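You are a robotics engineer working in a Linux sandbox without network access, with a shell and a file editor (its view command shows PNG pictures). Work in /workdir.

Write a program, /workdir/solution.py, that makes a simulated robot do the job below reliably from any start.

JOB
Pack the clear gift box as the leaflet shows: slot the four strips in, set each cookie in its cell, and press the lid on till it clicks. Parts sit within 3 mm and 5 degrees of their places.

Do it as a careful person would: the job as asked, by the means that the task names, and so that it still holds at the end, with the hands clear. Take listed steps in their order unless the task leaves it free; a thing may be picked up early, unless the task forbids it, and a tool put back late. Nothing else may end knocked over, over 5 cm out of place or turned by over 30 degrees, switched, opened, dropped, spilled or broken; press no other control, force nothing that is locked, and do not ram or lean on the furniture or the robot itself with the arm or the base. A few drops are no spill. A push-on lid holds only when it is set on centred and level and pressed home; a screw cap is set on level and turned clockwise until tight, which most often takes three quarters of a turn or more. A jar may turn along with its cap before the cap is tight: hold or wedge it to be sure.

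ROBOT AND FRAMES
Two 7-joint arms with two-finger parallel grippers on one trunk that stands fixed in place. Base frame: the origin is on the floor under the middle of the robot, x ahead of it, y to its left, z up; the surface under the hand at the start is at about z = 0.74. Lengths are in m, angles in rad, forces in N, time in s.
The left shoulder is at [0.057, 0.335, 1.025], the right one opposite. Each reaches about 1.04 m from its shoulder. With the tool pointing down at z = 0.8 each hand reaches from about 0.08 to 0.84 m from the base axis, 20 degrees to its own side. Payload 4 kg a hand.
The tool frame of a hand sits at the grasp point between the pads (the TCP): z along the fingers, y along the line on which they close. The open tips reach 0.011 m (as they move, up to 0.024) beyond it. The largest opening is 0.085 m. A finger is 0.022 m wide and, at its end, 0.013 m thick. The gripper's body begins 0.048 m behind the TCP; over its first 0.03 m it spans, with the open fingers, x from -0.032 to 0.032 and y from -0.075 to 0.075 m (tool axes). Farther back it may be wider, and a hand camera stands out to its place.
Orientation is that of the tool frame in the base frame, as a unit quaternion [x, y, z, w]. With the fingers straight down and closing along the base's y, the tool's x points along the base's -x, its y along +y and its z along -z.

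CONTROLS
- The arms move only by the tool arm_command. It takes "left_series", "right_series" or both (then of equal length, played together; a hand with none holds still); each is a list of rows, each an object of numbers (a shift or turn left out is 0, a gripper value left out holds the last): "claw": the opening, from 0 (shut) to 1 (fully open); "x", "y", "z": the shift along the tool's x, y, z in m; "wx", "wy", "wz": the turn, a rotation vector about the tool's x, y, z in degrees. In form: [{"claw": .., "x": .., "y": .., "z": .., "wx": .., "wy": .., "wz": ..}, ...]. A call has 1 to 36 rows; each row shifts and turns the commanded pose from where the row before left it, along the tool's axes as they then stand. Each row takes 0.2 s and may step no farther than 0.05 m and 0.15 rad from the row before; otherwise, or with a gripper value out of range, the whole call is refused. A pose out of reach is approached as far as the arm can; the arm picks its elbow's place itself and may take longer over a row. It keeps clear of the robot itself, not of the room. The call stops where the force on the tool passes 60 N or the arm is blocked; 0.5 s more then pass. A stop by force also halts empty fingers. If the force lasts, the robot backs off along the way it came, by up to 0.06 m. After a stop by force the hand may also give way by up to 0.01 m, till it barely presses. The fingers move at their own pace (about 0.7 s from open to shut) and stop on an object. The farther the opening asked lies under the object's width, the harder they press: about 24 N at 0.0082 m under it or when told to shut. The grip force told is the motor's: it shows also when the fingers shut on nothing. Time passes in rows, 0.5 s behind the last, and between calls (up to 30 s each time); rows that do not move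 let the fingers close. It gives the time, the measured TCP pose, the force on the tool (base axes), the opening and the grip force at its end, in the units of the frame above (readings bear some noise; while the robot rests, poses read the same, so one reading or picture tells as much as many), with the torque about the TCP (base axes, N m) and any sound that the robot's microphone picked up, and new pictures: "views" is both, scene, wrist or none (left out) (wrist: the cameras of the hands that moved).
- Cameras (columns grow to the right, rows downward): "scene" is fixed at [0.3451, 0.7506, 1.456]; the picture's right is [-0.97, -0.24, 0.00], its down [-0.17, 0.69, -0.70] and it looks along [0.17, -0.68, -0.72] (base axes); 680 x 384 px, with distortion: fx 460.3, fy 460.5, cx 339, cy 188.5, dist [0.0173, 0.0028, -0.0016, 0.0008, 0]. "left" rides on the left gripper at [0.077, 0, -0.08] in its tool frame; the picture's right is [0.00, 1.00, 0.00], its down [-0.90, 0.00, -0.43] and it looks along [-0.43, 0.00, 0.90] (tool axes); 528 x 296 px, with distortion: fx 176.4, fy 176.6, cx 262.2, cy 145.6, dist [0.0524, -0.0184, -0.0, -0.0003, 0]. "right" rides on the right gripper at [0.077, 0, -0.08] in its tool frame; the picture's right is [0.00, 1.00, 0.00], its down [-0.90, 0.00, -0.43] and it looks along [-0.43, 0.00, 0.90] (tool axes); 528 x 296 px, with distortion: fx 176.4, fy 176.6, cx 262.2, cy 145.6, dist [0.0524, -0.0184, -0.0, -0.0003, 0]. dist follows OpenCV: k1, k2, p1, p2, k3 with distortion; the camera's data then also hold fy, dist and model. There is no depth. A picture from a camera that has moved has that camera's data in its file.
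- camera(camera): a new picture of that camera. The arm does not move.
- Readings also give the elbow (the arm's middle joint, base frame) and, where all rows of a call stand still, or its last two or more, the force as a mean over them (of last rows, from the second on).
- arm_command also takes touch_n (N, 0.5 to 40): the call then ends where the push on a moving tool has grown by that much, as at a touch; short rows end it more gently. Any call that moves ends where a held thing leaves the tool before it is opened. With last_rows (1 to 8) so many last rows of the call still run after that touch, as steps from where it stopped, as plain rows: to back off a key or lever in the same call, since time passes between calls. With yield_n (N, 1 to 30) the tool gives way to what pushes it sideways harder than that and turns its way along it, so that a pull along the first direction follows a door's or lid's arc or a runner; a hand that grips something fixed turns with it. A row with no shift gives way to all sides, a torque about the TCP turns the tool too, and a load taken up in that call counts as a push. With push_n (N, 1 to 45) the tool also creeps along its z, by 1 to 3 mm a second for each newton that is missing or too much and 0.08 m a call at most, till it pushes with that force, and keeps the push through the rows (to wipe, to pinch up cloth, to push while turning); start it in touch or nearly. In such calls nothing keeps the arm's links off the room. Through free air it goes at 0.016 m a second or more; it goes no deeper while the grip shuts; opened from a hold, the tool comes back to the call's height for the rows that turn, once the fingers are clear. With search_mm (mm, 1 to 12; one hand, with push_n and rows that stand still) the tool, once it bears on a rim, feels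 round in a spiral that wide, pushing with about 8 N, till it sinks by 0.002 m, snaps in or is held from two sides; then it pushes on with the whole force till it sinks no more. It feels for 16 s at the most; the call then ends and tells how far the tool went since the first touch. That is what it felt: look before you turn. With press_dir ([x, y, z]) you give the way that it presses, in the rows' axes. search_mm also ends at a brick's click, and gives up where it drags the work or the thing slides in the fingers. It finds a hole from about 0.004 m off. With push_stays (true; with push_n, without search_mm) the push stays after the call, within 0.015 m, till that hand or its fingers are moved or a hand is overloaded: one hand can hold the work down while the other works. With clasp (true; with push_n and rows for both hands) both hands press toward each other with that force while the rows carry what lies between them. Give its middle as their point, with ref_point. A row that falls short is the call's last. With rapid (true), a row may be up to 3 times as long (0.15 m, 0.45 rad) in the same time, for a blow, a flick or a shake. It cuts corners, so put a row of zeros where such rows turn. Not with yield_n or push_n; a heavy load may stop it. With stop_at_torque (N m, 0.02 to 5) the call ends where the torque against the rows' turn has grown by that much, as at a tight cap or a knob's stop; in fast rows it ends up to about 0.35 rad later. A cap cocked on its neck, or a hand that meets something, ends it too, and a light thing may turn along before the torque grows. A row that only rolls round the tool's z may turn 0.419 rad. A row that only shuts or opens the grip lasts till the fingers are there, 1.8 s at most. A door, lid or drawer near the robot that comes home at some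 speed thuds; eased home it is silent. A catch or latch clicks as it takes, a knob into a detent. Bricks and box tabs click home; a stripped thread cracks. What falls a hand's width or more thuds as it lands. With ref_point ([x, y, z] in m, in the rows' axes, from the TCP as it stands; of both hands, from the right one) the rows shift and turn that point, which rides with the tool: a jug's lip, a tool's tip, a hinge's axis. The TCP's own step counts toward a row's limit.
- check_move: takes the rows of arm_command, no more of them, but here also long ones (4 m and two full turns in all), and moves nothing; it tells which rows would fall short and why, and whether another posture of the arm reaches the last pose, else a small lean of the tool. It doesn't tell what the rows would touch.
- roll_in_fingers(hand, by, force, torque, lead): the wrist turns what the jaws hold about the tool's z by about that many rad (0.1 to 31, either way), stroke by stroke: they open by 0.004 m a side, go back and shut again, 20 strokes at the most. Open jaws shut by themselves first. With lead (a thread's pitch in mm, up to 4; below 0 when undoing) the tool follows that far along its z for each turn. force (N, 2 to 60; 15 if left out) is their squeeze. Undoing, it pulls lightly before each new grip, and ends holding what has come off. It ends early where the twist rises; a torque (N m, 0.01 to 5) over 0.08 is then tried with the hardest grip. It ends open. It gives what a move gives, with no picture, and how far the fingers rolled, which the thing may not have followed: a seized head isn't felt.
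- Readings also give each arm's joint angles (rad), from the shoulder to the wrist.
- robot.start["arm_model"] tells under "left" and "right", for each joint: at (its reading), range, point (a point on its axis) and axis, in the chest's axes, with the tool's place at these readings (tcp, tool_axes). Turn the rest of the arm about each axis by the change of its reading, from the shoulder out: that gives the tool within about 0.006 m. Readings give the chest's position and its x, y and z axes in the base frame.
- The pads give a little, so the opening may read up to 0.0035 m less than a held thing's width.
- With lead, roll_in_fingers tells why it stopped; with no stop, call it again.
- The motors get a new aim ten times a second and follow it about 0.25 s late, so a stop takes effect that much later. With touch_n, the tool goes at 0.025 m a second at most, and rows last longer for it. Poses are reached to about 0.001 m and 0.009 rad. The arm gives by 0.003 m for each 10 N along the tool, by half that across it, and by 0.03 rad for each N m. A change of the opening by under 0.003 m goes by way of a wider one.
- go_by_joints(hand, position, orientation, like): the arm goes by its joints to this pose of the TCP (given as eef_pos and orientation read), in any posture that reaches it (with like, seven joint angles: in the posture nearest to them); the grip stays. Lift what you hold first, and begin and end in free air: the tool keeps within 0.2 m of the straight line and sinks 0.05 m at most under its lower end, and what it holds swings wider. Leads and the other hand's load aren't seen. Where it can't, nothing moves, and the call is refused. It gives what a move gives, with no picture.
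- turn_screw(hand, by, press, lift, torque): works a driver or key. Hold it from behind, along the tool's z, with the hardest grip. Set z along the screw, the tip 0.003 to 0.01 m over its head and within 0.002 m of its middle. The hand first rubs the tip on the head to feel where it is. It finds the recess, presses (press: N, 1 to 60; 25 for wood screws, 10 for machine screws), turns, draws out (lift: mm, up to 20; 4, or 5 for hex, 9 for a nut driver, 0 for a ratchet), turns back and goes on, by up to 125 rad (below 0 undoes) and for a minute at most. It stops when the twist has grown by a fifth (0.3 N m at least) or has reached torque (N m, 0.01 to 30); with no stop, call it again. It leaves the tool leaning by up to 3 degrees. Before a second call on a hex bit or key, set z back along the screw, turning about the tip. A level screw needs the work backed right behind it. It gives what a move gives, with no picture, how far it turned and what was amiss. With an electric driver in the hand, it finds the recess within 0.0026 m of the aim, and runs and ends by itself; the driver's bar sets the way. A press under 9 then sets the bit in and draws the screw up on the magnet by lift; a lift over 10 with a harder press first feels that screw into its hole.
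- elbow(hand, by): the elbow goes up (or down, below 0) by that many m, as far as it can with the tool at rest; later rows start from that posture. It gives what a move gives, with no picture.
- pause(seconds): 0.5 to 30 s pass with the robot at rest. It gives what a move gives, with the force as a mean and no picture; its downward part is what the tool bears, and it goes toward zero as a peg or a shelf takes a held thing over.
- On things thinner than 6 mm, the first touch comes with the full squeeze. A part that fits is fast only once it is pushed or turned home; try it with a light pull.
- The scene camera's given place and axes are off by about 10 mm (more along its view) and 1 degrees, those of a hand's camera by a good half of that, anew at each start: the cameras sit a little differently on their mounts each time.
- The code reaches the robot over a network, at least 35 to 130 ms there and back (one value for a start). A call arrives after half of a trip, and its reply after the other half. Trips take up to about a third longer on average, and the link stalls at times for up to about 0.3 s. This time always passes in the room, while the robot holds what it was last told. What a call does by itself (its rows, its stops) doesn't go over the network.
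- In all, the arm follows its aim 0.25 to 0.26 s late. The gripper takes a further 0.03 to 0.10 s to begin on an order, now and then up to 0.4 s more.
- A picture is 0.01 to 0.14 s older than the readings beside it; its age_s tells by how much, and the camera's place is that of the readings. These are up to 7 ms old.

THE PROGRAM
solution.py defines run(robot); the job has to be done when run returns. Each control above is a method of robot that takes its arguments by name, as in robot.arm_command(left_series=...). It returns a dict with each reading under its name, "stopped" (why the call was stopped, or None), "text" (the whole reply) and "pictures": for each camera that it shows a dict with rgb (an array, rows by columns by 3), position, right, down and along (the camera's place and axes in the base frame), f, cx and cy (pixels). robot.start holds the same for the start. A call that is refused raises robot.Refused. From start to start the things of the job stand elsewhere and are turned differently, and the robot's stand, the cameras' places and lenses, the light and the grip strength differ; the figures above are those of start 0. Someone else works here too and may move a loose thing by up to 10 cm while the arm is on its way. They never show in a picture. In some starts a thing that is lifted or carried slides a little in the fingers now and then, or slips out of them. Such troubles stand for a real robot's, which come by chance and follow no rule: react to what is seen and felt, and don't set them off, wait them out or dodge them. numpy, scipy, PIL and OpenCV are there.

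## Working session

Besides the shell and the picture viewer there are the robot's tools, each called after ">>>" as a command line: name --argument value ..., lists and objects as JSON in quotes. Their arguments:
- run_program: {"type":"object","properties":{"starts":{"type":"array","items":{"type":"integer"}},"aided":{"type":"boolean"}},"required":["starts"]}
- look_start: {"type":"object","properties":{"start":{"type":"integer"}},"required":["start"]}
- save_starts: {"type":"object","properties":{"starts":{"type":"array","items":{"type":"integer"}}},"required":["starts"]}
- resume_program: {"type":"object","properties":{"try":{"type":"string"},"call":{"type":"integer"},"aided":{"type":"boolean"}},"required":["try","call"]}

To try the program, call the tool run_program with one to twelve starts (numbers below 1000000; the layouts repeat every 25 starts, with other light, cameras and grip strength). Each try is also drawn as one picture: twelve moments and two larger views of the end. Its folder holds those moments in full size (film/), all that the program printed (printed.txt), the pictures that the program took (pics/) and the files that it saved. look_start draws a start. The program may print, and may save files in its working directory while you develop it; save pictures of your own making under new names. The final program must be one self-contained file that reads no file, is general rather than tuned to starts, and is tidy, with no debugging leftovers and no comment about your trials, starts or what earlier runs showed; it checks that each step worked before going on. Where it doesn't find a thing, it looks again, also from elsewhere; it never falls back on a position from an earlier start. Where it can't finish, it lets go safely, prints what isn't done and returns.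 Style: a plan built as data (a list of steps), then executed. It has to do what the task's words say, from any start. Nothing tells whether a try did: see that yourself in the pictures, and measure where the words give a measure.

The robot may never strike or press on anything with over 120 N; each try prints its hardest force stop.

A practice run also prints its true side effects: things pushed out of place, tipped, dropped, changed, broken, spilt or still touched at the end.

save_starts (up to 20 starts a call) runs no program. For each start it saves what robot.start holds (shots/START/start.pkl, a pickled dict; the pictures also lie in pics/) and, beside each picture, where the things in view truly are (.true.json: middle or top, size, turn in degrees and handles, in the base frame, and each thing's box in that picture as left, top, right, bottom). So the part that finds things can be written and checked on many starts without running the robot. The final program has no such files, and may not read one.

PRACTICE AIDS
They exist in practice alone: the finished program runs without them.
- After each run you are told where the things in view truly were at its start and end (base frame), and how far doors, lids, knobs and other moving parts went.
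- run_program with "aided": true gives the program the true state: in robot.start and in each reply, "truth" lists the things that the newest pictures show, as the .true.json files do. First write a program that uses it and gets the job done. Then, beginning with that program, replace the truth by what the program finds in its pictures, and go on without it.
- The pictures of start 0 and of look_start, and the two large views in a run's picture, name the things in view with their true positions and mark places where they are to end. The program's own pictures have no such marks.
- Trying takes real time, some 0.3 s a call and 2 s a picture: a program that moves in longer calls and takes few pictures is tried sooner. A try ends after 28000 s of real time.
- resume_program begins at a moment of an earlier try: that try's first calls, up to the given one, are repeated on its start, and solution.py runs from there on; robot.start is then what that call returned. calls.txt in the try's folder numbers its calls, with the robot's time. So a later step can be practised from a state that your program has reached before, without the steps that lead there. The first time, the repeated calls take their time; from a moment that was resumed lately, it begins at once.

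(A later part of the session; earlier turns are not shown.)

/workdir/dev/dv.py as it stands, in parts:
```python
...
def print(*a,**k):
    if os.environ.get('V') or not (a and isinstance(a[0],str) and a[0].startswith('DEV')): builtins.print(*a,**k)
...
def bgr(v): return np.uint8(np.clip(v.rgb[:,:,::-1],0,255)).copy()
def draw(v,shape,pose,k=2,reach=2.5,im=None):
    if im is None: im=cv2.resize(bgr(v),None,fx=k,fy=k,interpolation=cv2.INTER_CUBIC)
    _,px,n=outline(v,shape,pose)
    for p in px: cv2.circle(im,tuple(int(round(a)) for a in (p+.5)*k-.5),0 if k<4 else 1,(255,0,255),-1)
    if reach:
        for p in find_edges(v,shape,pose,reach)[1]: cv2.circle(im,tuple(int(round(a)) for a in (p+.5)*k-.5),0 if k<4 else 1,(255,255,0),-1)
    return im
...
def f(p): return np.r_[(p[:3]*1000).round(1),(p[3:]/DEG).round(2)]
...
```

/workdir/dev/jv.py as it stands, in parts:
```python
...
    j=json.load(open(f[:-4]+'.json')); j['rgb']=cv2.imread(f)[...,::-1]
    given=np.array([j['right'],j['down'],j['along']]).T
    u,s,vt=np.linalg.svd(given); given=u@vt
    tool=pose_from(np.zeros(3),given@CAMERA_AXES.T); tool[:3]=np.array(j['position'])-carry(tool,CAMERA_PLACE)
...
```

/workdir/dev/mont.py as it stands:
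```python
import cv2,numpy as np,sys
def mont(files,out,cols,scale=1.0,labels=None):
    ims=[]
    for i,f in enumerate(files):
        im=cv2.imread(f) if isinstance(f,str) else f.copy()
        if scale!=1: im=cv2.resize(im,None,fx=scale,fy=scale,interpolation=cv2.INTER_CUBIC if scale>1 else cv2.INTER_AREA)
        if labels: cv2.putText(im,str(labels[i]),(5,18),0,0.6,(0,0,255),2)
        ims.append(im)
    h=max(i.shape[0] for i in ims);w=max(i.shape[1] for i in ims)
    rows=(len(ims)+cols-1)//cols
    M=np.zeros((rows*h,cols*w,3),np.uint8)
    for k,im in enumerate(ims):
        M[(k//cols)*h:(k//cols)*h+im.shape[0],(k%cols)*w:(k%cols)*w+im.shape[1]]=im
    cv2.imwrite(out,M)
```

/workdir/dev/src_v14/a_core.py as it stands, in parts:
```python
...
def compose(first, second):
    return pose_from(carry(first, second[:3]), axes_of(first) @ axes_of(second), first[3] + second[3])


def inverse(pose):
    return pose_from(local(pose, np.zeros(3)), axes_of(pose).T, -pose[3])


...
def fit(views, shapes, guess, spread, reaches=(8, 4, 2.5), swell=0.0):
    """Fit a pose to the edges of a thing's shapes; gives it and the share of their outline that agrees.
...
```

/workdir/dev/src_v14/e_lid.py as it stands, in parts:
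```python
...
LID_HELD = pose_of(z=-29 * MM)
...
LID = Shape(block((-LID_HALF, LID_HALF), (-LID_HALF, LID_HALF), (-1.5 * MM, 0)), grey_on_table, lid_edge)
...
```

>>> run_program --starts '[536,537,538,539,540,541,542,543,544,545,546,547]'

```text
start 536: the program ran to its end; ended at 725 s after 311 calls; force stops 0; side effects: none; picture: runs/060_start536/film.png
truly, at the start (base frame, m): clear gift box middle [0.502, 0.184, 0.758], turned -6.0 degrees; red divider strip middle [0.684, 0.332, 0.76], turned -98.0 degrees; red divider strip middle [0.716, 0.327, 0.76], turned -98.0 degrees; red divider strip middle [0.749, 0.322, 0.76], turned -98.0 degrees; red divider strip middle [0.782, 0.318, 0.76], turned -98.0 degrees; white sugar cookie middle [0.573, -0.13, 0.753], turned 160.0 degrees; yellow pineapple cookie middle [0.593, 0.029, 0.757], turned 145.0 degrees; yellow pineapple cookie middle [0.753, 0.023, 0.757], turned 77.0 degrees; yellow pineapple cookie middle [0.824, -0.102, 0.753], turned -50.0 degrees; yellow pineapple cookie middle [0.663, 0.042, 0.757], turned 27.0 degrees; brown cocoa cookie middle [0.66, -0.159, 0.753], turned -93.0 degrees; brown cocoa cookie middle [0.757, -0.151, 0.753], turned 155.0 degrees; brown cocoa cookie middle [0.732, 0.154, 0.753], turned 142.0 degrees; brown cocoa cookie middle [0.792, 0.091, 0.753], turned -90.0 degrees; clear square lid middle [0.526, 0.402, 0.76], turned -77.0 degrees; yellow fluted disc middle [0.497, -0.231, 0.761], turned -90.0 degrees
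truly, at the end (base frame, m): clear gift box middle [0.5, 0.182, 0.758], turned -7.0 degrees; red divider strip middle [0.526, 0.179, 0.756], turned -97.0 degrees; red divider strip middle [0.474, 0.186, 0.756], turned -97.0 degrees; red divider strip middle [0.503, 0.208, 0.756], turned 173.0 degrees; red divider strip middle [0.496, 0.156, 0.756], turned 173.0 degrees; white sugar cookie middle [0.502, 0.182, 0.757], turned 159.0 degrees; yellow pineapple cookie middle [0.553, 0.175, 0.757], turned -149.0 degrees; yellow pineapple cookie middle [0.495, 0.13, 0.757], turned 72.0 degrees; yellow pineapple cookie middle [0.508, 0.234, 0.757], turned 14.0 degrees; yellow pineapple cookie middle [0.447, 0.19, 0.757], turned 25.0 degrees; brown cocoa cookie middle [0.56, 0.229, 0.757], turned -133.0 degrees; brown cocoa cookie middle [0.453, 0.243, 0.757], turned 154.0 degrees; brown cocoa cookie middle [0.44, 0.135, 0.757], turned 135.0 degrees; brown cocoa cookie middle [0.546, 0.124, 0.757], turned -86.0 degrees; clear square lid middle [0.5, 0.182, 0.787], turned -97.0 degrees; green dotted ring middle [0.497, -0.403, 0.765], turned -90.0 degrees
The box is packed and shut.

start 537: the program ran to its end; ended at 615 s after 279 calls; force stops 0; side effects: none; picture: runs/060_start537/film.png
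truly, at the start (base frame, m): clear gift box middle [0.364, 0.137, 0.758], turned -91.0 degrees; red divider strip middle [0.503, 0.21, 0.76], turned -93.0 degrees; red divider strip middle [0.536, 0.208, 0.76], turned -93.0 degrees; red divider strip middle [0.569, 0.206, 0.76], turned -93.0 degrees; red divider strip middle [0.602, 0.205, 0.76], turned -93.0 degrees; white sugar cookie middle [0.578, 0.035, 0.753], turned 36.0 degrees; yellow pineapple cookie middle [0.277, -0.083, 0.753], turned -114.0 degrees; yellow pineapple cookie middle [0.463, -0.152, 0.753], turned -174.0 degrees; yellow pineapple cookie middle [0.364, -0.079, 0.757], turned -62.0 degrees; yellow pineapple cookie middle [0.501, 0.062, 0.753], turned -55.0 degrees; brown cocoa cookie middle [0.527, -0.195, 0.753], turned 105.0 degrees; brown cocoa cookie middle [0.519, -0.03, 0.757], turned -95.0 degrees; brown cocoa cookie middle [0.328, -0.017, 0.757], turned 121.0 degrees; brown cocoa cookie middle [0.56, 0.093, 0.753], turned 90.0 degrees; clear square lid middle [0.37, 0.409, 0.76], turned 167.0 degrees; white guide ring middle [0.519, -0.281, 0.761], turned -90.0 degrees
truly, at the end (base frame, m): clear gift box middle [0.366, 0.135, 0.758], turned -91.0 degrees; red divider strip middle [0.34, 0.135, 0.756], turned -91.0 degrees; red divider strip middle [0.393, 0.134, 0.756], turned -91.0 degrees; red divider strip middle [0.367, 0.161, 0.756], turned 179.0 degrees; red divider strip middle [0.366, 0.108, 0.756], turned 179.0 degrees; white sugar cookie middle [0.367, 0.135, 0.757], turned 41.0 degrees; yellow pineapple cookie middle [0.313, 0.136, 0.757], turned -114.0 degrees; yellow pineapple cookie middle [0.419, 0.134, 0.757], turned 115.0 degrees; yellow pineapple cookie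 middle [0.368, 0.189, 0.757], turned -39.0 degrees; yellow pineapple cookie middle [0.366, 0.081, 0.757], turned 26.0 degrees; brown cocoa cookie middle [0.418, 0.081, 0.757], turned 112.0 degrees; brown cocoa cookie middle [0.314, 0.19, 0.757], turned -101.0 degrees; brown cocoa cookie middle [0.42, 0.186, 0.757], turned 128.0 degrees; brown cocoa cookie middle [0.312, 0.082, 0.757], turned 82.0 degrees; clear square lid middle [0.366, 0.135, 0.787], turned 179.0 degrees; green dotted ring middle [0.347, -0.453, 0.765], turned -90.0 degrees
The box is packed and shut.

start 538: the program ran to its end; ended at 669 s after 298 calls; force stops 0; side effects: none; picture: runs/060_start538/film.png
truly, at the start (base frame, m): clear gift box middle [0.533, 0.197, 0.758], turned -97.0 degrees; red divider strip middle [0.685, 0.312, 0.76], turned -61.0 degrees; red divider strip middle [0.714, 0.328, 0.76], turned -61.0 degrees; red divider strip middle [0.743, 0.344, 0.76], turned -61.0 degrees; red divider strip middle [0.771, 0.36, 0.76], turned -61.0 degrees; white sugar cookie middle [0.68, 0.172, 0.753], turned 41.0 degrees; yellow pineapple cookie middle [0.532, 0.041, 0.757], turned 162.0 degrees; yellow pineapple cookie middle [0.641, -0.155, 0.753], turned 5.0 degrees; yellow pineapple cookie middle [0.522, -0.137, 0.753], turned -165.0 degrees; yellow pineapple cookie middle [0.694, -0.139, 0.753], turned 96.0 degrees; brown cocoa cookie middle [0.453, -0.114, 0.753], turned -118.0 degrees; brown cocoa cookie middle [0.832, -0.093, 0.753], turned 104.0 degrees; brown cocoa cookie middle [0.637, 0.005, 0.757], turned -32.0 degrees; brown cocoa cookie middle [0.742, 0.105, 0.753], turned 3.0 degrees; clear square lid middle [0.512, 0.498, 0.76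], turned -83.0 degrees; yellow fluted disc middle [0.497, -0.231, 0.761], turned -90.0 degrees
truly, at the end (base frame, m): clear gift box middle [0.534, 0.198, 0.758], turned -97.0 degrees; red divider strip middle [0.508, 0.201, 0.756], turned -97.0 degrees; red divider strip middle [0.56, 0.195, 0.756], turned -97.0 degrees; red divider strip middle [0.538, 0.225, 0.756], turned -7.0 degrees; red divider strip middle [0.53, 0.172, 0.756], turned -7.0 degrees; white sugar cookie middle [0.534, 0.197, 0.757], turned 41.0 degrees; yellow pineapple cookie middle [0.481, 0.204, 0.757], turned 162.0 degrees; yellow pineapple cookie middle [0.541, 0.252, 0.757], turned 146.0 degrees; yellow pineapple cookie middle [0.527, 0.145, 0.757], turned -86.0 degrees; yellow pineapple cookie middle [0.587, 0.19, 0.757], turned -52.0 degrees; brown cocoa cookie middle [0.474, 0.151, 0.757], turned -120.0 degrees; brown cocoa cookie middle [0.579, 0.139, 0.757], turned 102.0 degrees; brown cocoa cookie middle [0.488, 0.257, 0.757], turned -30.0 degrees; brown cocoa cookie middle [0.595, 0.245, 0.757], turned 3.0 degrees; clear square lid middle [0.534, 0.198, 0.787], turned -97.0 degrees; green dotted ring middle [0.497, -0.403, 0.765], turned -90.0 degrees
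The box is packed and shut.

start 539: the program ran to its end; ended at 649 s after 292 calls; force stops 0; side effects: none; picture: runs/060_start539/film.png
truly, at the start (base frame, m): 
truly, at the end (base frame, m): clear gift box middle [0.469, 0.028, 0.758], turned -93.0 degrees; red divider strip middle [0.443, 0.029, 0.756], turned -93.0 degrees; red divider strip middle [0.496, 0.026, 0.756], turned -93.0 degrees; red divider strip middle [0.471, 0.055, 0.756], turned -3.0 degrees; red divider strip middle [0.468, 0.002, 0.756], turned -3.0 degrees; white sugar cookie middle [0.469, 0.028, 0.757], turned -138.0 degrees; yellow pineapple cookie middle [0.416, 0.031, 0.757], turned -33.0 degrees; yellow pineapple cookie middle [0.465, -0.025, 0.757], turned -35.0 degrees; yellow pineapple cookie middle [0.472, 0.081, 0.757], turned -154.0 degrees; yellow pineapple cookie middle [0.522, 0.025, 0.757], turned -43.0 degrees; brown cocoa cookie middle [0.518, -0.028, 0.757], turned 84.0 degrees; brown cocoa cookie middle [0.412, -0.021, 0.757], turned -16.0 degrees; brown cocoa cookie middle [0.524, 0.079, 0.757], turned -168.0 degrees; brown cocoa cookie middle [0.419, 0.084, 0.757], turned 130.0 degrees; clear square lid middle [0.469, 0.028, 0.787], turned 87.0 degrees; yellow fluted disc middle [0.447, -0.467, 0.761], turned -90.0 degrees
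The box is packed and shut.

start 540: the program ran to its end; ended at 637 s after 291 calls; force stops 0; side effects: none; picture: runs/060_start540/film.png
truly, at the start (base frame, m): clear gift box middle [0.466, 0.102, 0.758], turned -102.0 degrees; red divider strip middle [0.627, 0.154, 0.76], turned -96.0 degrees; red divider strip middle [0.659, 0.15, 0.76], turned -96.0 degrees; red divider strip middle [0.692, 0.147, 0.76], turned -96.0 degrees; red divider strip middle [0.725, 0.144, 0.76], turned -96.0 degrees; white sugar cookie middle [0.542, -0.24, 0.753], turned 144.0 degrees; yellow pineapple cookie middle [0.377, -0.109, 0.753], turned 114.0 degrees; yellow pineapple cookie middle [0.534, -0.132, 0.757], turned -76.0 degrees; yellow pineapple cookie middle [0.471, -0.106, 0.757], turned 40.0 degrees; yellow pineapple cookie middle [0.787, -0.221, 0.753], turned 96.0 degrees; brown cocoa cookie middle [0.44, -0.232, 0.753], turned -53.0 degrees; brown cocoa cookie middle [0.79, -0.086, 0.753], turned 113.0 degrees; brown cocoa cookie middle [0.605, -0.25, 0.753], turned 94.0 degrees; brown cocoa cookie middle [0.664, 0.025, 0.753], turned 145.0 degrees; clear square lid middle [0.5, 0.369, 0.76], turned 145.0 degrees; blue grooved ring middle [0.533, -0.331, 0.765], turned -90.0 degrees
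truly, at the end (base frame, m): 
set a white cookie in cell (0, 0): the white cookie is no longer where it was seen
The box is packed and shut.

start 541: the program ran to its end; ended at 711 s after 307 calls; force stops 0; side effects: none; picture: runs/060_start541/film.png
truly, at the start (base frame, m): clear gift box middle [0.503, 0.126, 0.758], turned 175.0 degrees; red divider strip middle [0.663, 0.232, 0.76], turned -101.0 degrees; red divider strip middle [0.696, 0.226, 0.76], turned -101.0 degrees; red divider strip middle [0.728, 0.22, 0.76], turned -101.0 degrees; red divider strip middle [0.76, 0.213, 0.76], turned -101.0 degrees; white sugar cookie middle [0.413, -0.107, 0.753], turned 69.0 degrees; yellow pineapple cookie middle [0.681, -0.028, 0.757], turned -2.0 degrees; yellow pineapple cookie middle [0.654, -0.179, 0.753], turned -180.0 degrees; yellow pineapple cookie middle [0.765, 0.07, 0.753], turned -58.0 degrees; yellow pineapple cookie middle [0.755, -0.198, 0.753], turned -134.0 degrees; brown cocoa cookie middle [0.577, -0.174, 0.753], turned 66.0 degrees; brown cocoa cookie middle [0.738, -0.066, 0.757], turned -50.0 degrees; brown cocoa cookie middle [0.601, -0.023, 0.757], turned -17.0 degrees; brown cocoa cookie middle [0.659, 0.057, 0.753], turned 46.0 degrees; clear square lid middle [0.516, 0.337, 0.76], turned 171.0 degrees; yellow fluted disc middle [0.497, -0.281, 0.761], turned -90.0 degrees
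truly, at the end (base frame, m): clear gift box middle [0.504, 0.124, 0.758], turned 175.0 degrees; red divider strip middle [0.477, 0.126, 0.756], turned -95.0 degrees; red divider strip middle [0.53, 0.121, 0.756], turned -95.0 degrees; red divider strip middle [0.506, 0.15, 0.756], turned 175.0 degrees; red divider strip middle [0.501, 0.097, 0.756], turned 175.0 degrees; white sugar cookie middle [0.504, 0.124, 0.757], turned 65.0 degrees; yellow pineapple cookie middle [0.508, 0.177, 0.757], turned -2.0 degrees; yellow pineapple cookie middle [0.557, 0.119, 0.757], turned -180.0 degrees; yellow pineapple cookie middle [0.45, 0.129, 0.757], turned -52.0 degrees; yellow pineapple cookie middle [0.499, 0.072, 0.757], turned -127.0 degrees; brown cocoa cookie middle [0.446, 0.075, 0.757], turned 73.0 degrees; brown cocoa cookie middle [0.562, 0.172, 0.757], turned -46.0 degrees; brown cocoa cookie middle [0.552, 0.066, 0.757], turned -26.0 degrees; brown cocoa cookie middle [0.455, 0.182, 0.757], turned 45.0 degrees; clear square lid middle [0.504, 0.124, 0.787], turned 175.0 degrees; green dotted ring middle [0.497, -0.453, 0.765], turned -90.0 degrees
The box is packed and shut.

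start 542: the program ran to its end; ended at 860 s after 367 calls; force stops 0; side effects: none; picture: runs/060_start542/film.png
truly, at the start (base frame, m): clear gift box middle [0.548, 0.077, 0.758], turned 177.0 degrees; red divider strip middle [0.675, 0.171, 0.76], turned -86.0 degrees; red divider strip middle [0.708, 0.173, 0.76], turned -86.0 degrees; red divider strip middle [0.741, 0.176, 0.76], turned -86.0 degrees; red divider strip middle [0.774, 0.178, 0.76], turned -86.0 degrees; white sugar cookie middle [0.495, -0.192, 0.757], turned -77.0 degrees; yellow pineapple cookie middle [0.611, -0.119, 0.757], turned 19.0 degrees; yellow pineapple cookie middle [0.417, -0.198, 0.753], turned 86.0 degrees; yellow pineapple cookie middle [0.666, -0.289, 0.753], turned 88.0 degrees; yellow pineapple cookie middle [0.509, -0.295, 0.753], turned 90.0 degrees; brown cocoa cookie middle [0.607, -0.193, 0.757], turned -32.0 degrees; brown cocoa cookie middle [0.829, -0.21, 0.753], turned 157.0 degrees; brown cocoa cookie middle [0.774, 0.015, 0.753], turned -33.0 degrees; brown cocoa cookie middle [0.675, -0.035, 0.753], turned -21.0 degrees; clear square lid middle [0.526, 0.294, 0.76], turned -120.0 degrees; yellow fluted disc middle [0.497, -0.381, 0.761], turned -90.0 degrees
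truly, at the end (base frame, m): clear gift box middle [0.552, 0.074, 0.758], turned 179.0 degrees; red divider strip middle [0.525, 0.074, 0.756], turned -91.0 degrees; red divider strip middle [0.578, 0.073, 0.756], turned -91.0 degrees; red divider strip middle [0.553, 0.101, 0.756], turned -1.0 degrees; red divider strip middle [0.552, 0.047, 0.756], turned -1.0 degrees; white sugar cookie middle [0.553, 0.074, 0.757], turned -68.0 degrees; yellow pineapple cookie middle [0.604, 0.072, 0.757], turned 84.0 degrees; yellow pineapple cookie middle [0.499, 0.075, 0.757], turned 86.0 degrees; yellow pineapple cookie middle [0.551, 0.021, 0.757], turned 80.0 degrees; yellow pineapple cookie middle [0.552, 0.127, 0.757], turned 94.0 degrees; brown cocoa cookie middle [0.497, 0.022, 0.757], turned -28.0 degrees; brown cocoa cookie middle [0.5, 0.129, 0.757], turned 162.0 degrees; brown cocoa cookie middle [0.607, 0.125, 0.757], turned -30.0 degrees; brown cocoa cookie middle [0.604, 0.02, 0.757], turned -20.0 degrees; clear square lid middle [0.149, 0.422, 0.02], turned -102.0 degrees; yellow fluted disc middle [0.497, -0.467, 0.761], turned -90.0 degrees
set a yellow cookie in cell (1, 0): the yellow cookie is no longer where it was seen
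press the lid on: the lid rests on the rim
press the lid on: the left arm fell short
press the lid on: the lid rests on the rim
press the lid on: the left arm fell short
press the lid on: the left arm was stopped: stopped in row 6 (left hand): the held thing left the tool; the commanded pose is now the measured one
Not done: press the lid on; check the lid

start 543: the program ran to its end; ended at 594 s after 279 calls; force stops 0; side effects: none; picture: runs/060_start543/film.png
truly, at the start (base frame, m): clear gift box middle [0.375, 0.081, 0.758], turned -94.0 degrees; red divider strip middle [0.522, 0.186, 0.76], turned -66.0 degrees; red divider strip middle [0.552, 0.2, 0.76], turned -66.0 degrees; red divider strip middle [0.583, 0.213, 0.76], turned -66.0 degrees; red divider strip middle [0.613, 0.227, 0.76], turned -66.0 degrees; white sugar cookie middle [0.525, -0.229, 0.753], turned 33.0 degrees; yellow pineapple cookie middle [0.352, -0.217, 0.753], turned 161.0 degrees; yellow pineapple cookie middle [0.416, -0.055, 0.757], turned -57.0 degrees; yellow pineapple cookie middle [0.329, -0.136, 0.757], turned 45.0 degrees; yellow pineapple cookie middle [0.535, 0.026, 0.753], turned 70.0 degrees; brown cocoa cookie middle [0.403, -0.142, 0.757], turned -54.0 degrees; brown cocoa cookie middle [0.343, -0.064, 0.757], turned -62.0 degrees; brown cocoa cookie middle [0.613, -0.257, 0.753], turned -106.0 degrees; brown cocoa cookie middle [0.521, -0.131, 0.757], turned 61.0 degrees; clear square lid middle [0.353, 0.31, 0.76], turned -169.0 degrees; blue grooved ring middle [0.433, -0.331, 0.765], turned -90.0 degrees
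truly, at the end (base frame, m): clear gift box middle [0.375, 0.082, 0.758], turned -94.0 degrees; red divider strip middle [0.349, 0.083, 0.756], turned -94.0 degrees; red divider strip middle [0.402, 0.08, 0.756], turned -94.0 degrees; red divider strip middle [0.377, 0.108, 0.756], turned -4.0 degrees; red divider strip middle [0.374, 0.055, 0.756], turned -4.0 degrees; white sugar cookie middle [0.376, 0.082, 0.757], turned 32.0 degrees; yellow pineapple cookie middle [0.428, 0.078, 0.757], turned -161.0 degrees; yellow pineapple cookie middle [0.322, 0.086, 0.757], turned -61.0 degrees; yellow pineapple cookie middle [0.379, 0.134, 0.757], turned 44.0 degrees; yellow pineapple cookie middle [0.372, 0.027, 0.757], turned -34.0 degrees; brown cocoa cookie middle [0.327, 0.139, 0.757], turned -55.0 degrees; brown cocoa cookie middle [0.432, 0.13, 0.757], turned -66.0 degrees; brown cocoa cookie middle [0.318, 0.031, 0.757], turned -103.0 degrees; brown cocoa cookie middle [0.425, 0.025, 0.757], turned 57.0 degrees; clear square lid middle [0.375, 0.082, 0.787], turned 176.0 degrees; green dotted ring middle [0.347, -0.503, 0.765], turned -90.0 degrees
set a yellow cookie in cell (0, 1): the yellow cookie is no longer where it was seen
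The box is packed and shut.

start 544: the program ran to its end; ended at 701 s after 305 calls; force stops 0; side effects: none; picture: runs/060_start544/film.png
truly, at the start (base frame, m): clear gift box middle [0.512, 0.197, 0.758], turned -85.0 degrees; red divider strip middle [0.663, 0.301, 0.76], turned -87.0 degrees; red divider strip middle [0.696, 0.302, 0.76], turned -87.0 degrees; red divider strip middle [0.729, 0.304, 0.76], turned -87.0 degrees; red divider strip middle [0.762, 0.305, 0.76], turned -87.0 degrees; white sugar cookie middle [0.582, -0.144, 0.753], turned -47.0 degrees; yellow pineapple cookie middle [0.653, -0.13, 0.753], turned -94.0 degrees; yellow pineapple cookie middle [0.409, -0.061, 0.753], turned 154.0 degrees; yellow pineapple cookie middle [0.681, 0.128, 0.753], turned -131.0 degrees; yellow pineapple cookie middle [0.797, 0.157, 0.753], turned -168.0 degrees; brown cocoa cookie middle [0.5, -0.119, 0.753], turned -31.0 degrees; brown cocoa cookie middle [0.636, 0.024, 0.757], turned -123.0 degrees; brown cocoa cookie middle [0.716, -0.126, 0.753], turned 17.0 degrees; brown cocoa cookie middle [0.811, 0.047, 0.753], turned -29.0 degrees; clear square lid middle [0.517, 0.471, 0.76], turned -2.0 degrees; yellow fluted disc middle [0.497, -0.231, 0.761], turned -90.0 degrees
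truly, at the end (base frame, m): clear gift box middle [0.511, 0.196, 0.758], turned -85.0 degrees; red divider strip middle [0.485, 0.194, 0.756], turned -85.0 degrees; red divider strip middle [0.538, 0.198, 0.756], turned -85.0 degrees; red divider strip middle [0.508, 0.223, 0.756], turned -175.0 degrees; red divider strip middle [0.514, 0.17, 0.756], turned -175.0 degrees; white sugar cookie middle [0.513, 0.197, 0.757], turned -50.0 degrees; yellow pineapple cookie middle [0.507, 0.249, 0.757], turned -128.0 degrees; yellow pineapple cookie middle [0.565, 0.2, 0.757], turned 155.0 degrees; yellow pineapple cookie middle [0.515, 0.143, 0.757], turned -73.0 degrees; yellow pineapple cookie middle [0.458, 0.191, 0.757], turned -168.0 degrees; brown cocoa cookie middle [0.462, 0.139, 0.757], turned -33.0 degrees; brown cocoa cookie middle [0.454, 0.246, 0.757], turned -123.0 degrees; brown cocoa cookie middle [0.559, 0.254, 0.757], turned -26.0 degrees; brown cocoa cookie middle [0.568, 0.147, 0.757], turned -27.0 degrees; clear square lid middle [0.511, 0.196, 0.787], turned 5.0 degrees; green dotted ring middle [0.497, -0.403, 0.765], turned -90.0 degrees
The box is packed and shut.

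start 545: the program ran to its end; ended at 1056 s after 423 calls; force stops 0; side effects: none; picture: runs/060_start545/film.png
truly, at the start (base frame, m): clear gift box middle [0.426, 0.084, 0.758], turned -112.0 degrees; red divider strip middle [0.588, 0.156, 0.76], turned -83.0 degrees; red divider strip middle [0.621, 0.16, 0.76], turned -83.0 degrees; red divider strip middle [0.654, 0.164, 0.76], turned -83.0 degrees; red divider strip middle [0.687, 0.168, 0.76], turned -83.0 degrees; white sugar cookie middle [0.708, -0.037, 0.753], turned 21.0 degrees; yellow pineapple cookie middle [0.644, 0.035, 0.753], turned 84.0 degrees; yellow pineapple cookie middle [0.586, -0.19, 0.757], turned 76.0 degrees; yellow pineapple cookie middle [0.601, -0.039, 0.753], turned -149.0 degrees; yellow pineapple cookie middle [0.494, -0.282, 0.753], turned 61.0 degrees; brown cocoa cookie middle [0.62, -0.116, 0.757], turned -93.0 degrees; brown cocoa cookie middle [0.386, -0.111, 0.757], turned 47.0 degrees; brown cocoa cookie middle [0.628, -0.257, 0.753], turned -161.0 degrees; brown cocoa cookie middle [0.398, -0.288, 0.753], turned -4.0 degrees; clear square lid middle [0.524, 0.356, 0.76], turned -87.0 degrees; blue grooved ring middle [0.483, -0.381, 0.765], turned -90.0 degrees
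truly, at the end (base frame, m): clear gift box middle [0.422, 0.065, 0.758], turned -112.0 degrees; red divider strip middle [0.397, 0.075, 0.756], turned -112.0 degrees; red divider strip middle [0.446, 0.055, 0.756], turned -112.0 degrees; red divider strip middle [0.432, 0.089, 0.756], turned -22.0 degrees; red divider strip middle [0.412, 0.041, 0.756], turned -22.0 degrees; white sugar cookie middle [0.422, 0.065, 0.757], turned 19.0 degrees; yellow pineapple cookie middle [0.472, 0.045, 0.757], turned 149.0 degrees; yellow pineapple cookie middle [0.372, 0.085, 0.757], turned 115.0 degrees; yellow pineapple cookie middle [0.442, 0.114, 0.757], turned -156.0 degrees; yellow pineapple cookie middle [0.401, 0.016, 0.757], turned -6.0 degrees; brown cocoa cookie middle [0.492, 0.095, 0.757], turned -89.0 degrees; brown cocoa cookie middle [0.393, 0.135, 0.757], turned 52.0 degrees; brown cocoa cookie middle [0.452, -0.005, 0.757], turned -164.0 degrees; brown cocoa cookie middle [0.352, 0.036, 0.757], turned -13.0 degrees; clear square lid middle [0.422, 0.065, 0.787], turned -112.0 degrees; yellow fluted disc middle [0.397, -0.467, 0.761], turned -90.0 degrees
slot in the near strip, notches up: the left arm was stopped: stopped in row 9 (left hand): the held thing left the tool; the commanded pose is now the measured one
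slot in the near strip, notches up: the fallen strip cannot be got at
The box is packed and shut.

start 546: the program ran to its end; ended at 925 s after 382 calls; force stops 0; side effects: none; picture: runs/060_start546/film.png
truly, at the start (base frame, m): clear gift box middle [0.528, 0.028, 0.758], turned -86.0 degrees; red divider strip middle [0.659, 0.177, 0.76], turned -88.0 degrees; red divider strip middle [0.692, 0.178, 0.76], turned -88.0 degrees; red divider strip middle [0.725, 0.18, 0.76], turned -88.0 degrees; red divider strip middle [0.758, 0.181, 0.76], turned -88.0 degrees; white sugar cookie middle [0.726, -0.295, 0.753], turned -119.0 degrees; yellow pineapple cookie middle [0.678, -0.114, 0.757], turned -113.0 degrees; yellow pineapple cookie middle [0.403, -0.103, 0.753], turned 26.0 degrees; yellow pineapple cookie middle [0.674, 0.022, 0.753], turned 138.0 degrees; yellow pineapple cookie middle [0.534, -0.185, 0.757], turned -96.0 degrees; brown cocoa cookie middle [0.558, -0.272, 0.753], turned -65.0 degrees; brown cocoa cookie middle [0.727, -0.195, 0.757], turned 105.0 degrees; brown cocoa cookie middle [0.79, 0.005, 0.753], turned 109.0 degrees; brown cocoa cookie middle [0.812, -0.217, 0.753], turned -93.0 degrees; clear square lid middle [0.522, 0.239, 0.76], turned 73.0 degrees; yellow fluted disc middle [0.497, -0.381, 0.761], turned -90.0 degrees
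truly, at the end (base frame, m): clear gift box middle [0.526, 0.026, 0.758], turned -85.0 degrees; red divider strip middle [0.5, 0.023, 0.756], turned 95.0 degrees; red divider strip middle [0.552, 0.028, 0.756], turned -85.0 degrees; red divider strip middle [0.524, 0.052, 0.756], turned -175.0 degrees; red divider strip middle [0.529, 0.0, 0.756], turned -175.0 degrees; white sugar cookie middle [0.527, 0.027, 0.757], turned -124.0 degrees; yellow pineapple cookie middle [0.474, 0.022, 0.757], turned -92.0 degrees; yellow pineapple cookie middle [0.521, 0.08, 0.757], turned 149.0 degrees; yellow pineapple cookie middle [0.531, -0.027, 0.757], turned 147.0 degrees; yellow pineapple cookie middle [0.578, 0.032, 0.757], turned -159.0 degrees; brown cocoa cookie middle [0.574, 0.084, 0.757], turned -65.0 degrees; brown cocoa cookie middle [0.478, -0.031, 0.757], turned 129.0 degrees; brown cocoa cookie middle [0.468, 0.074, 0.757], turned 106.0 degrees; brown cocoa cookie middle [0.585, -0.023, 0.757], turned -92.0 degrees; clear square lid middle [0.526, 0.026, 0.787], turned 95.0 degrees; yellow fluted disc middle [0.497, -0.467, 0.761], turned -90.0 degrees
slot in the near strip, notches up: the left arm was stopped: stopped in row 8 (left hand): the held thing left the tool; the commanded pose is now the measured one
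slot in the near strip, notches up: the fallen strip cannot be got at
set a yellow cookie in cell (-1, 0): the yellow cookie is no longer where it was seen
The box is packed and shut.

start 547: the program ran to its end; ended at 732 s after 320 calls; force stops 0; side effects: none; picture: runs/060_start547/film.png
truly, at the start (base frame, m): clear gift box middle [0.44, -0.021, 0.758], turned -165.0 degrees; red divider strip middle [0.567, 0.073, 0.76], turned -90.0 degrees; red divider strip middle [0.6, 0.073, 0.76], turned -90.0 degrees; red divider strip middle [0.633, 0.073, 0.76], turned -90.0 degrees; red divider strip middle [0.666, 0.073, 0.76], turned -90.0 degrees; white sugar cookie middle [0.636, -0.216, 0.757], turned 135.0 degrees; yellow pineapple cookie middle [0.401, -0.318, 0.753], turned 129.0 degrees; yellow pineapple cookie middle [0.382, -0.232, 0.757], turned 106.0 degrees; yellow pineapple cookie middle [0.558, -0.245, 0.757], turned -55.0 degrees; yellow pineapple cookie middle [0.735, -0.327, 0.753], turned 23.0 degrees; brown cocoa cookie middle [0.32, -0.292, 0.753], turned -167.0 degrees; brown cocoa cookie middle [0.654, -0.332, 0.753], turned -43.0 degrees; brown cocoa cookie middle [0.497, -0.213, 0.757], turned -79.0 degrees; brown cocoa cookie middle [0.521, -0.339, 0.753], turned 99.0 degrees; clear square lid middle [0.41, 0.194, 0.76], turned -96.0 degrees; white guide ring middle [0.569, -0.431, 0.761], turned -90.0 degrees
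truly, at the end (base frame, m): clear gift box middle [0.441, -0.024, 0.758], turned -165.0 degrees; red divider strip middle [0.467, -0.017, 0.756], turned -75.0 degrees; red divider strip middle [0.416, -0.031, 0.756], turned -75.0 degrees; red divider strip middle [0.434, 0.001, 0.756], turned -165.0 degrees; red divider strip middle [0.448, -0.05, 0.756], turned -165.0 degrees; white sugar cookie middle [0.442, -0.025, 0.757], turned 142.0 degrees; yellow pineapple cookie middle [0.389, -0.039, 0.757], turned -160.0 degrees; yellow pineapple cookie middle [0.455, -0.075, 0.757], turned 98.0 degrees; yellow pineapple cookie middle [0.426, 0.027, 0.757], turned -58.0 degrees; yellow pineapple cookie middle [0.493, -0.01, 0.757], turned 7.0 degrees; brown cocoa cookie middle [0.375, 0.013, 0.757], turned -167.0 degrees; brown cocoa cookie middle [0.48, 0.04, 0.757], turned -51.0 degrees; brown cocoa cookie middle [0.507, -0.061, 0.757], turned -75.0 degrees; brown cocoa cookie middle [0.403, -0.091, 0.757], turned 98.0 degrees; clear square lid middle [0.441, -0.024, 0.787], turned -75.0 degrees; yellow fluted disc middle [0.397, -0.431, 0.761], turned -90.0 degrees
slot in the near strip, notches up: the left arm was stopped: stopped in row 8 (left hand): the held thing left the tool; the commanded pose is now the measured one
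The box is packed and shut.
```

```bash
cd /workdir; cmp solution.py dev/final_v14.py && echo same; R=runs/060_start542; ls $R; tail -48 $R/calls.txt | cut -c1-220; ls $R/pics | grep png | tail -16
```

```text
same
calls.txt
film
film.png
pics
printed.txt
solution.py
320 727.7 s arm_command
321 730.1 s arm_command
322 733.8 s arm_command
323 733.9 s camera
324 736.2 s arm_command
325 738.4 s arm_command
326 740.5 s arm_command
327 744.9 s arm_command
328 749.7 s arm_command
329 749.9 s camera
330 754.8 s arm_command
331 760.9 s arm_command
332 761.0 s camera
333 763.3 s arm_command
334 765.3 s arm_command
335 767.3 s arm_command
336 769.9 s arm_command
337 773.0 s go_by_joints
338 776.2 s arm_command
339 780.9 s arm_command
340 781.0 s camera
341 786.0 s arm_command
342 792.0 s arm_command
343 792.2 s camera
344 794.6 s arm_command
345 796.7 s arm_command
346 798.1 s arm_command
347 800.1 s arm_command
348 804.6 s arm_command
349 809.3 s arm_command
350 809.4 s camera
351 814.4 s arm_command
352 820.4 s arm_command
353 820.6 s camera
354 823.1 s arm_command
355 825.4 s arm_command
356 828.0 s arm_command
357 831.0 s go_by_joints
358 834.3 s arm_command
359 839.0 s arm_command
360 839.1 s camera
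361 844.1 s arm_command
362 845.9 s arm_command
363 849.2 s arm_command
364 853.2 s arm_command
365 854.2 s arm_command
366 856.6 s arm_command
367 860.3 s arm_command
341_right.png
343_right.png
349_right.png
354_right.png
357_right.png
360_left.png
362_left.png
364_left.png
369_left.png
376_right.png
379_left.png
387_right.png
391_left.png
398_right.png
401_left.png
409_right.png
```

View /workdir/runs/060_start542/film.png

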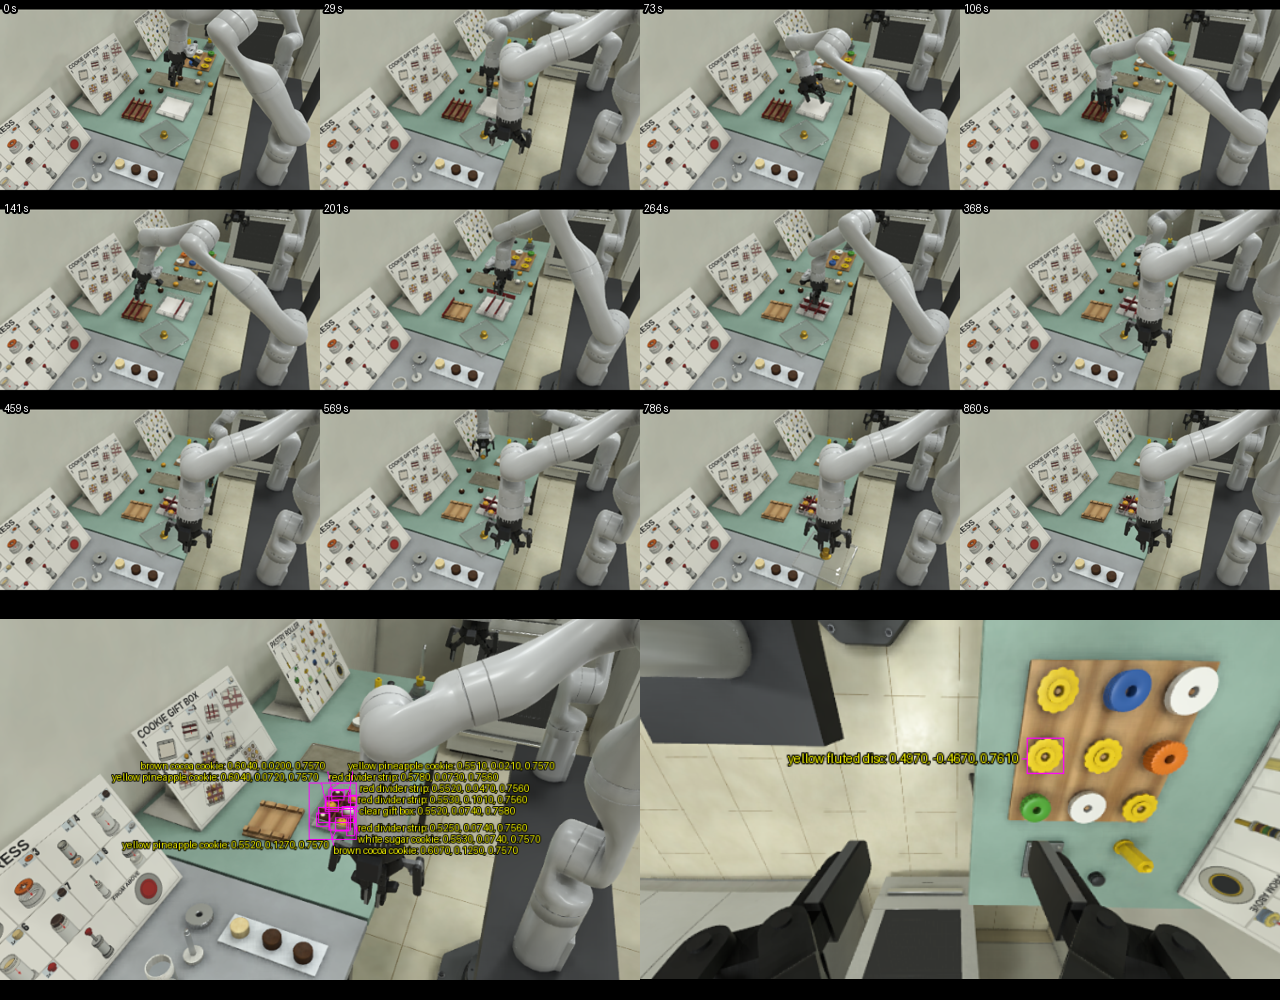

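```bash
cd /workdir/dev; cat jv.py; cat > l542.py <<'EOF'
from dv import *
from jv import jview
R='/workdir/runs/060_start542/pics/'
ims=[]
for n in ('364_left','369_left','379_left','391_left','401_left'):
    v=jview(R+n+'.png',0.027) if n!='364_left' else jview(R+n+'.png',0.045)
    print(n,f(v.tool))
    if n!='364_left':
        lid,a=fit([v],[LID],compose(v.tool,LID_HELD),[0.005,0.002,0.003,0.03,0.03,0]); print('   held',f(compose(inverse(v.tool),lid)),round(a,2))
        ims.append(draw(v,LID,lid,1.5 if 0 else 2,0))
    else: ims.append(cv2.resize(bgr(v),None,fx=2,fy=2))
ims.append(np.zeros_like(ims[0]))
cv2.imwrite('m1.png',cv2.resize(np.vstack([np.hstack(ims[i:i+2]) for i in (0,2,4)]),None,fx=0.85,fy=0.85,interpolation=cv2.INTER_AREA))
EOF
python l542.py; cat ../runs/060_start542/pics/369_left.json
```

```text
from dv import *
import glob, json
def jview(f, opening=WIDEST, mount=None, balance=(1.,1.,1.)):
    j=json.load(open(f[:-4]+'.json')); j['rgb']=cv2.imread(f)[...,::-1]
    given=np.array([j['right'],j['down'],j['along']]).T
    u,s,vt=np.linalg.svd(given); given=u@vt
    tool=pose_from(np.zeros(3),given@CAMERA_AXES.T); tool[:3]=np.array(j['position'])-carry(tool,CAMERA_PLACE)
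    return View(j,tool,opening,np.zeros(6) if mount is None else mount,np.array(balance))
364_left [525.3  292.5  811.3   61.56   0.17  -0.15]
369_left [549.1   76.7  834.3   86.78  -0.05  -0.07]
   held [ -3.    -1.4  -26.5    0.23  -0.47   0.  ] 0.9
379_left [548.3   76.   833.6   87.12   0.21   0.01]
   held [  0.4    1.2  -30.7    0.29  -2.37   0.  ] 0.43
391_left [551.    75.9  836.7   87.67  -0.17  -0.22]
   held [  0.5    0.8  -32.2    0.32  -1.22  -0.  ] 0.48
401_left [549.7   74.9  835.2   88.06  -0.17   0.09]
   held [  1.     0.8  -30.9   -0.04  -2.2    0.  ] 0.43
{"position": [0.5447, -0.0001, 0.9144], "right": [-0.9985, 0.0563, -0.0013], "down": [0.0502, 0.9016, 0.4297], "along": [0.0253, 0.429, -0.903], "f": 176.4, "cx": 262.2, "cy": 145.6, "fy": 176.6, "dist": [0.0524, -0.0184, -0.0, -0.0003, 0], "model": "radial", "age_s": 0.093}
```

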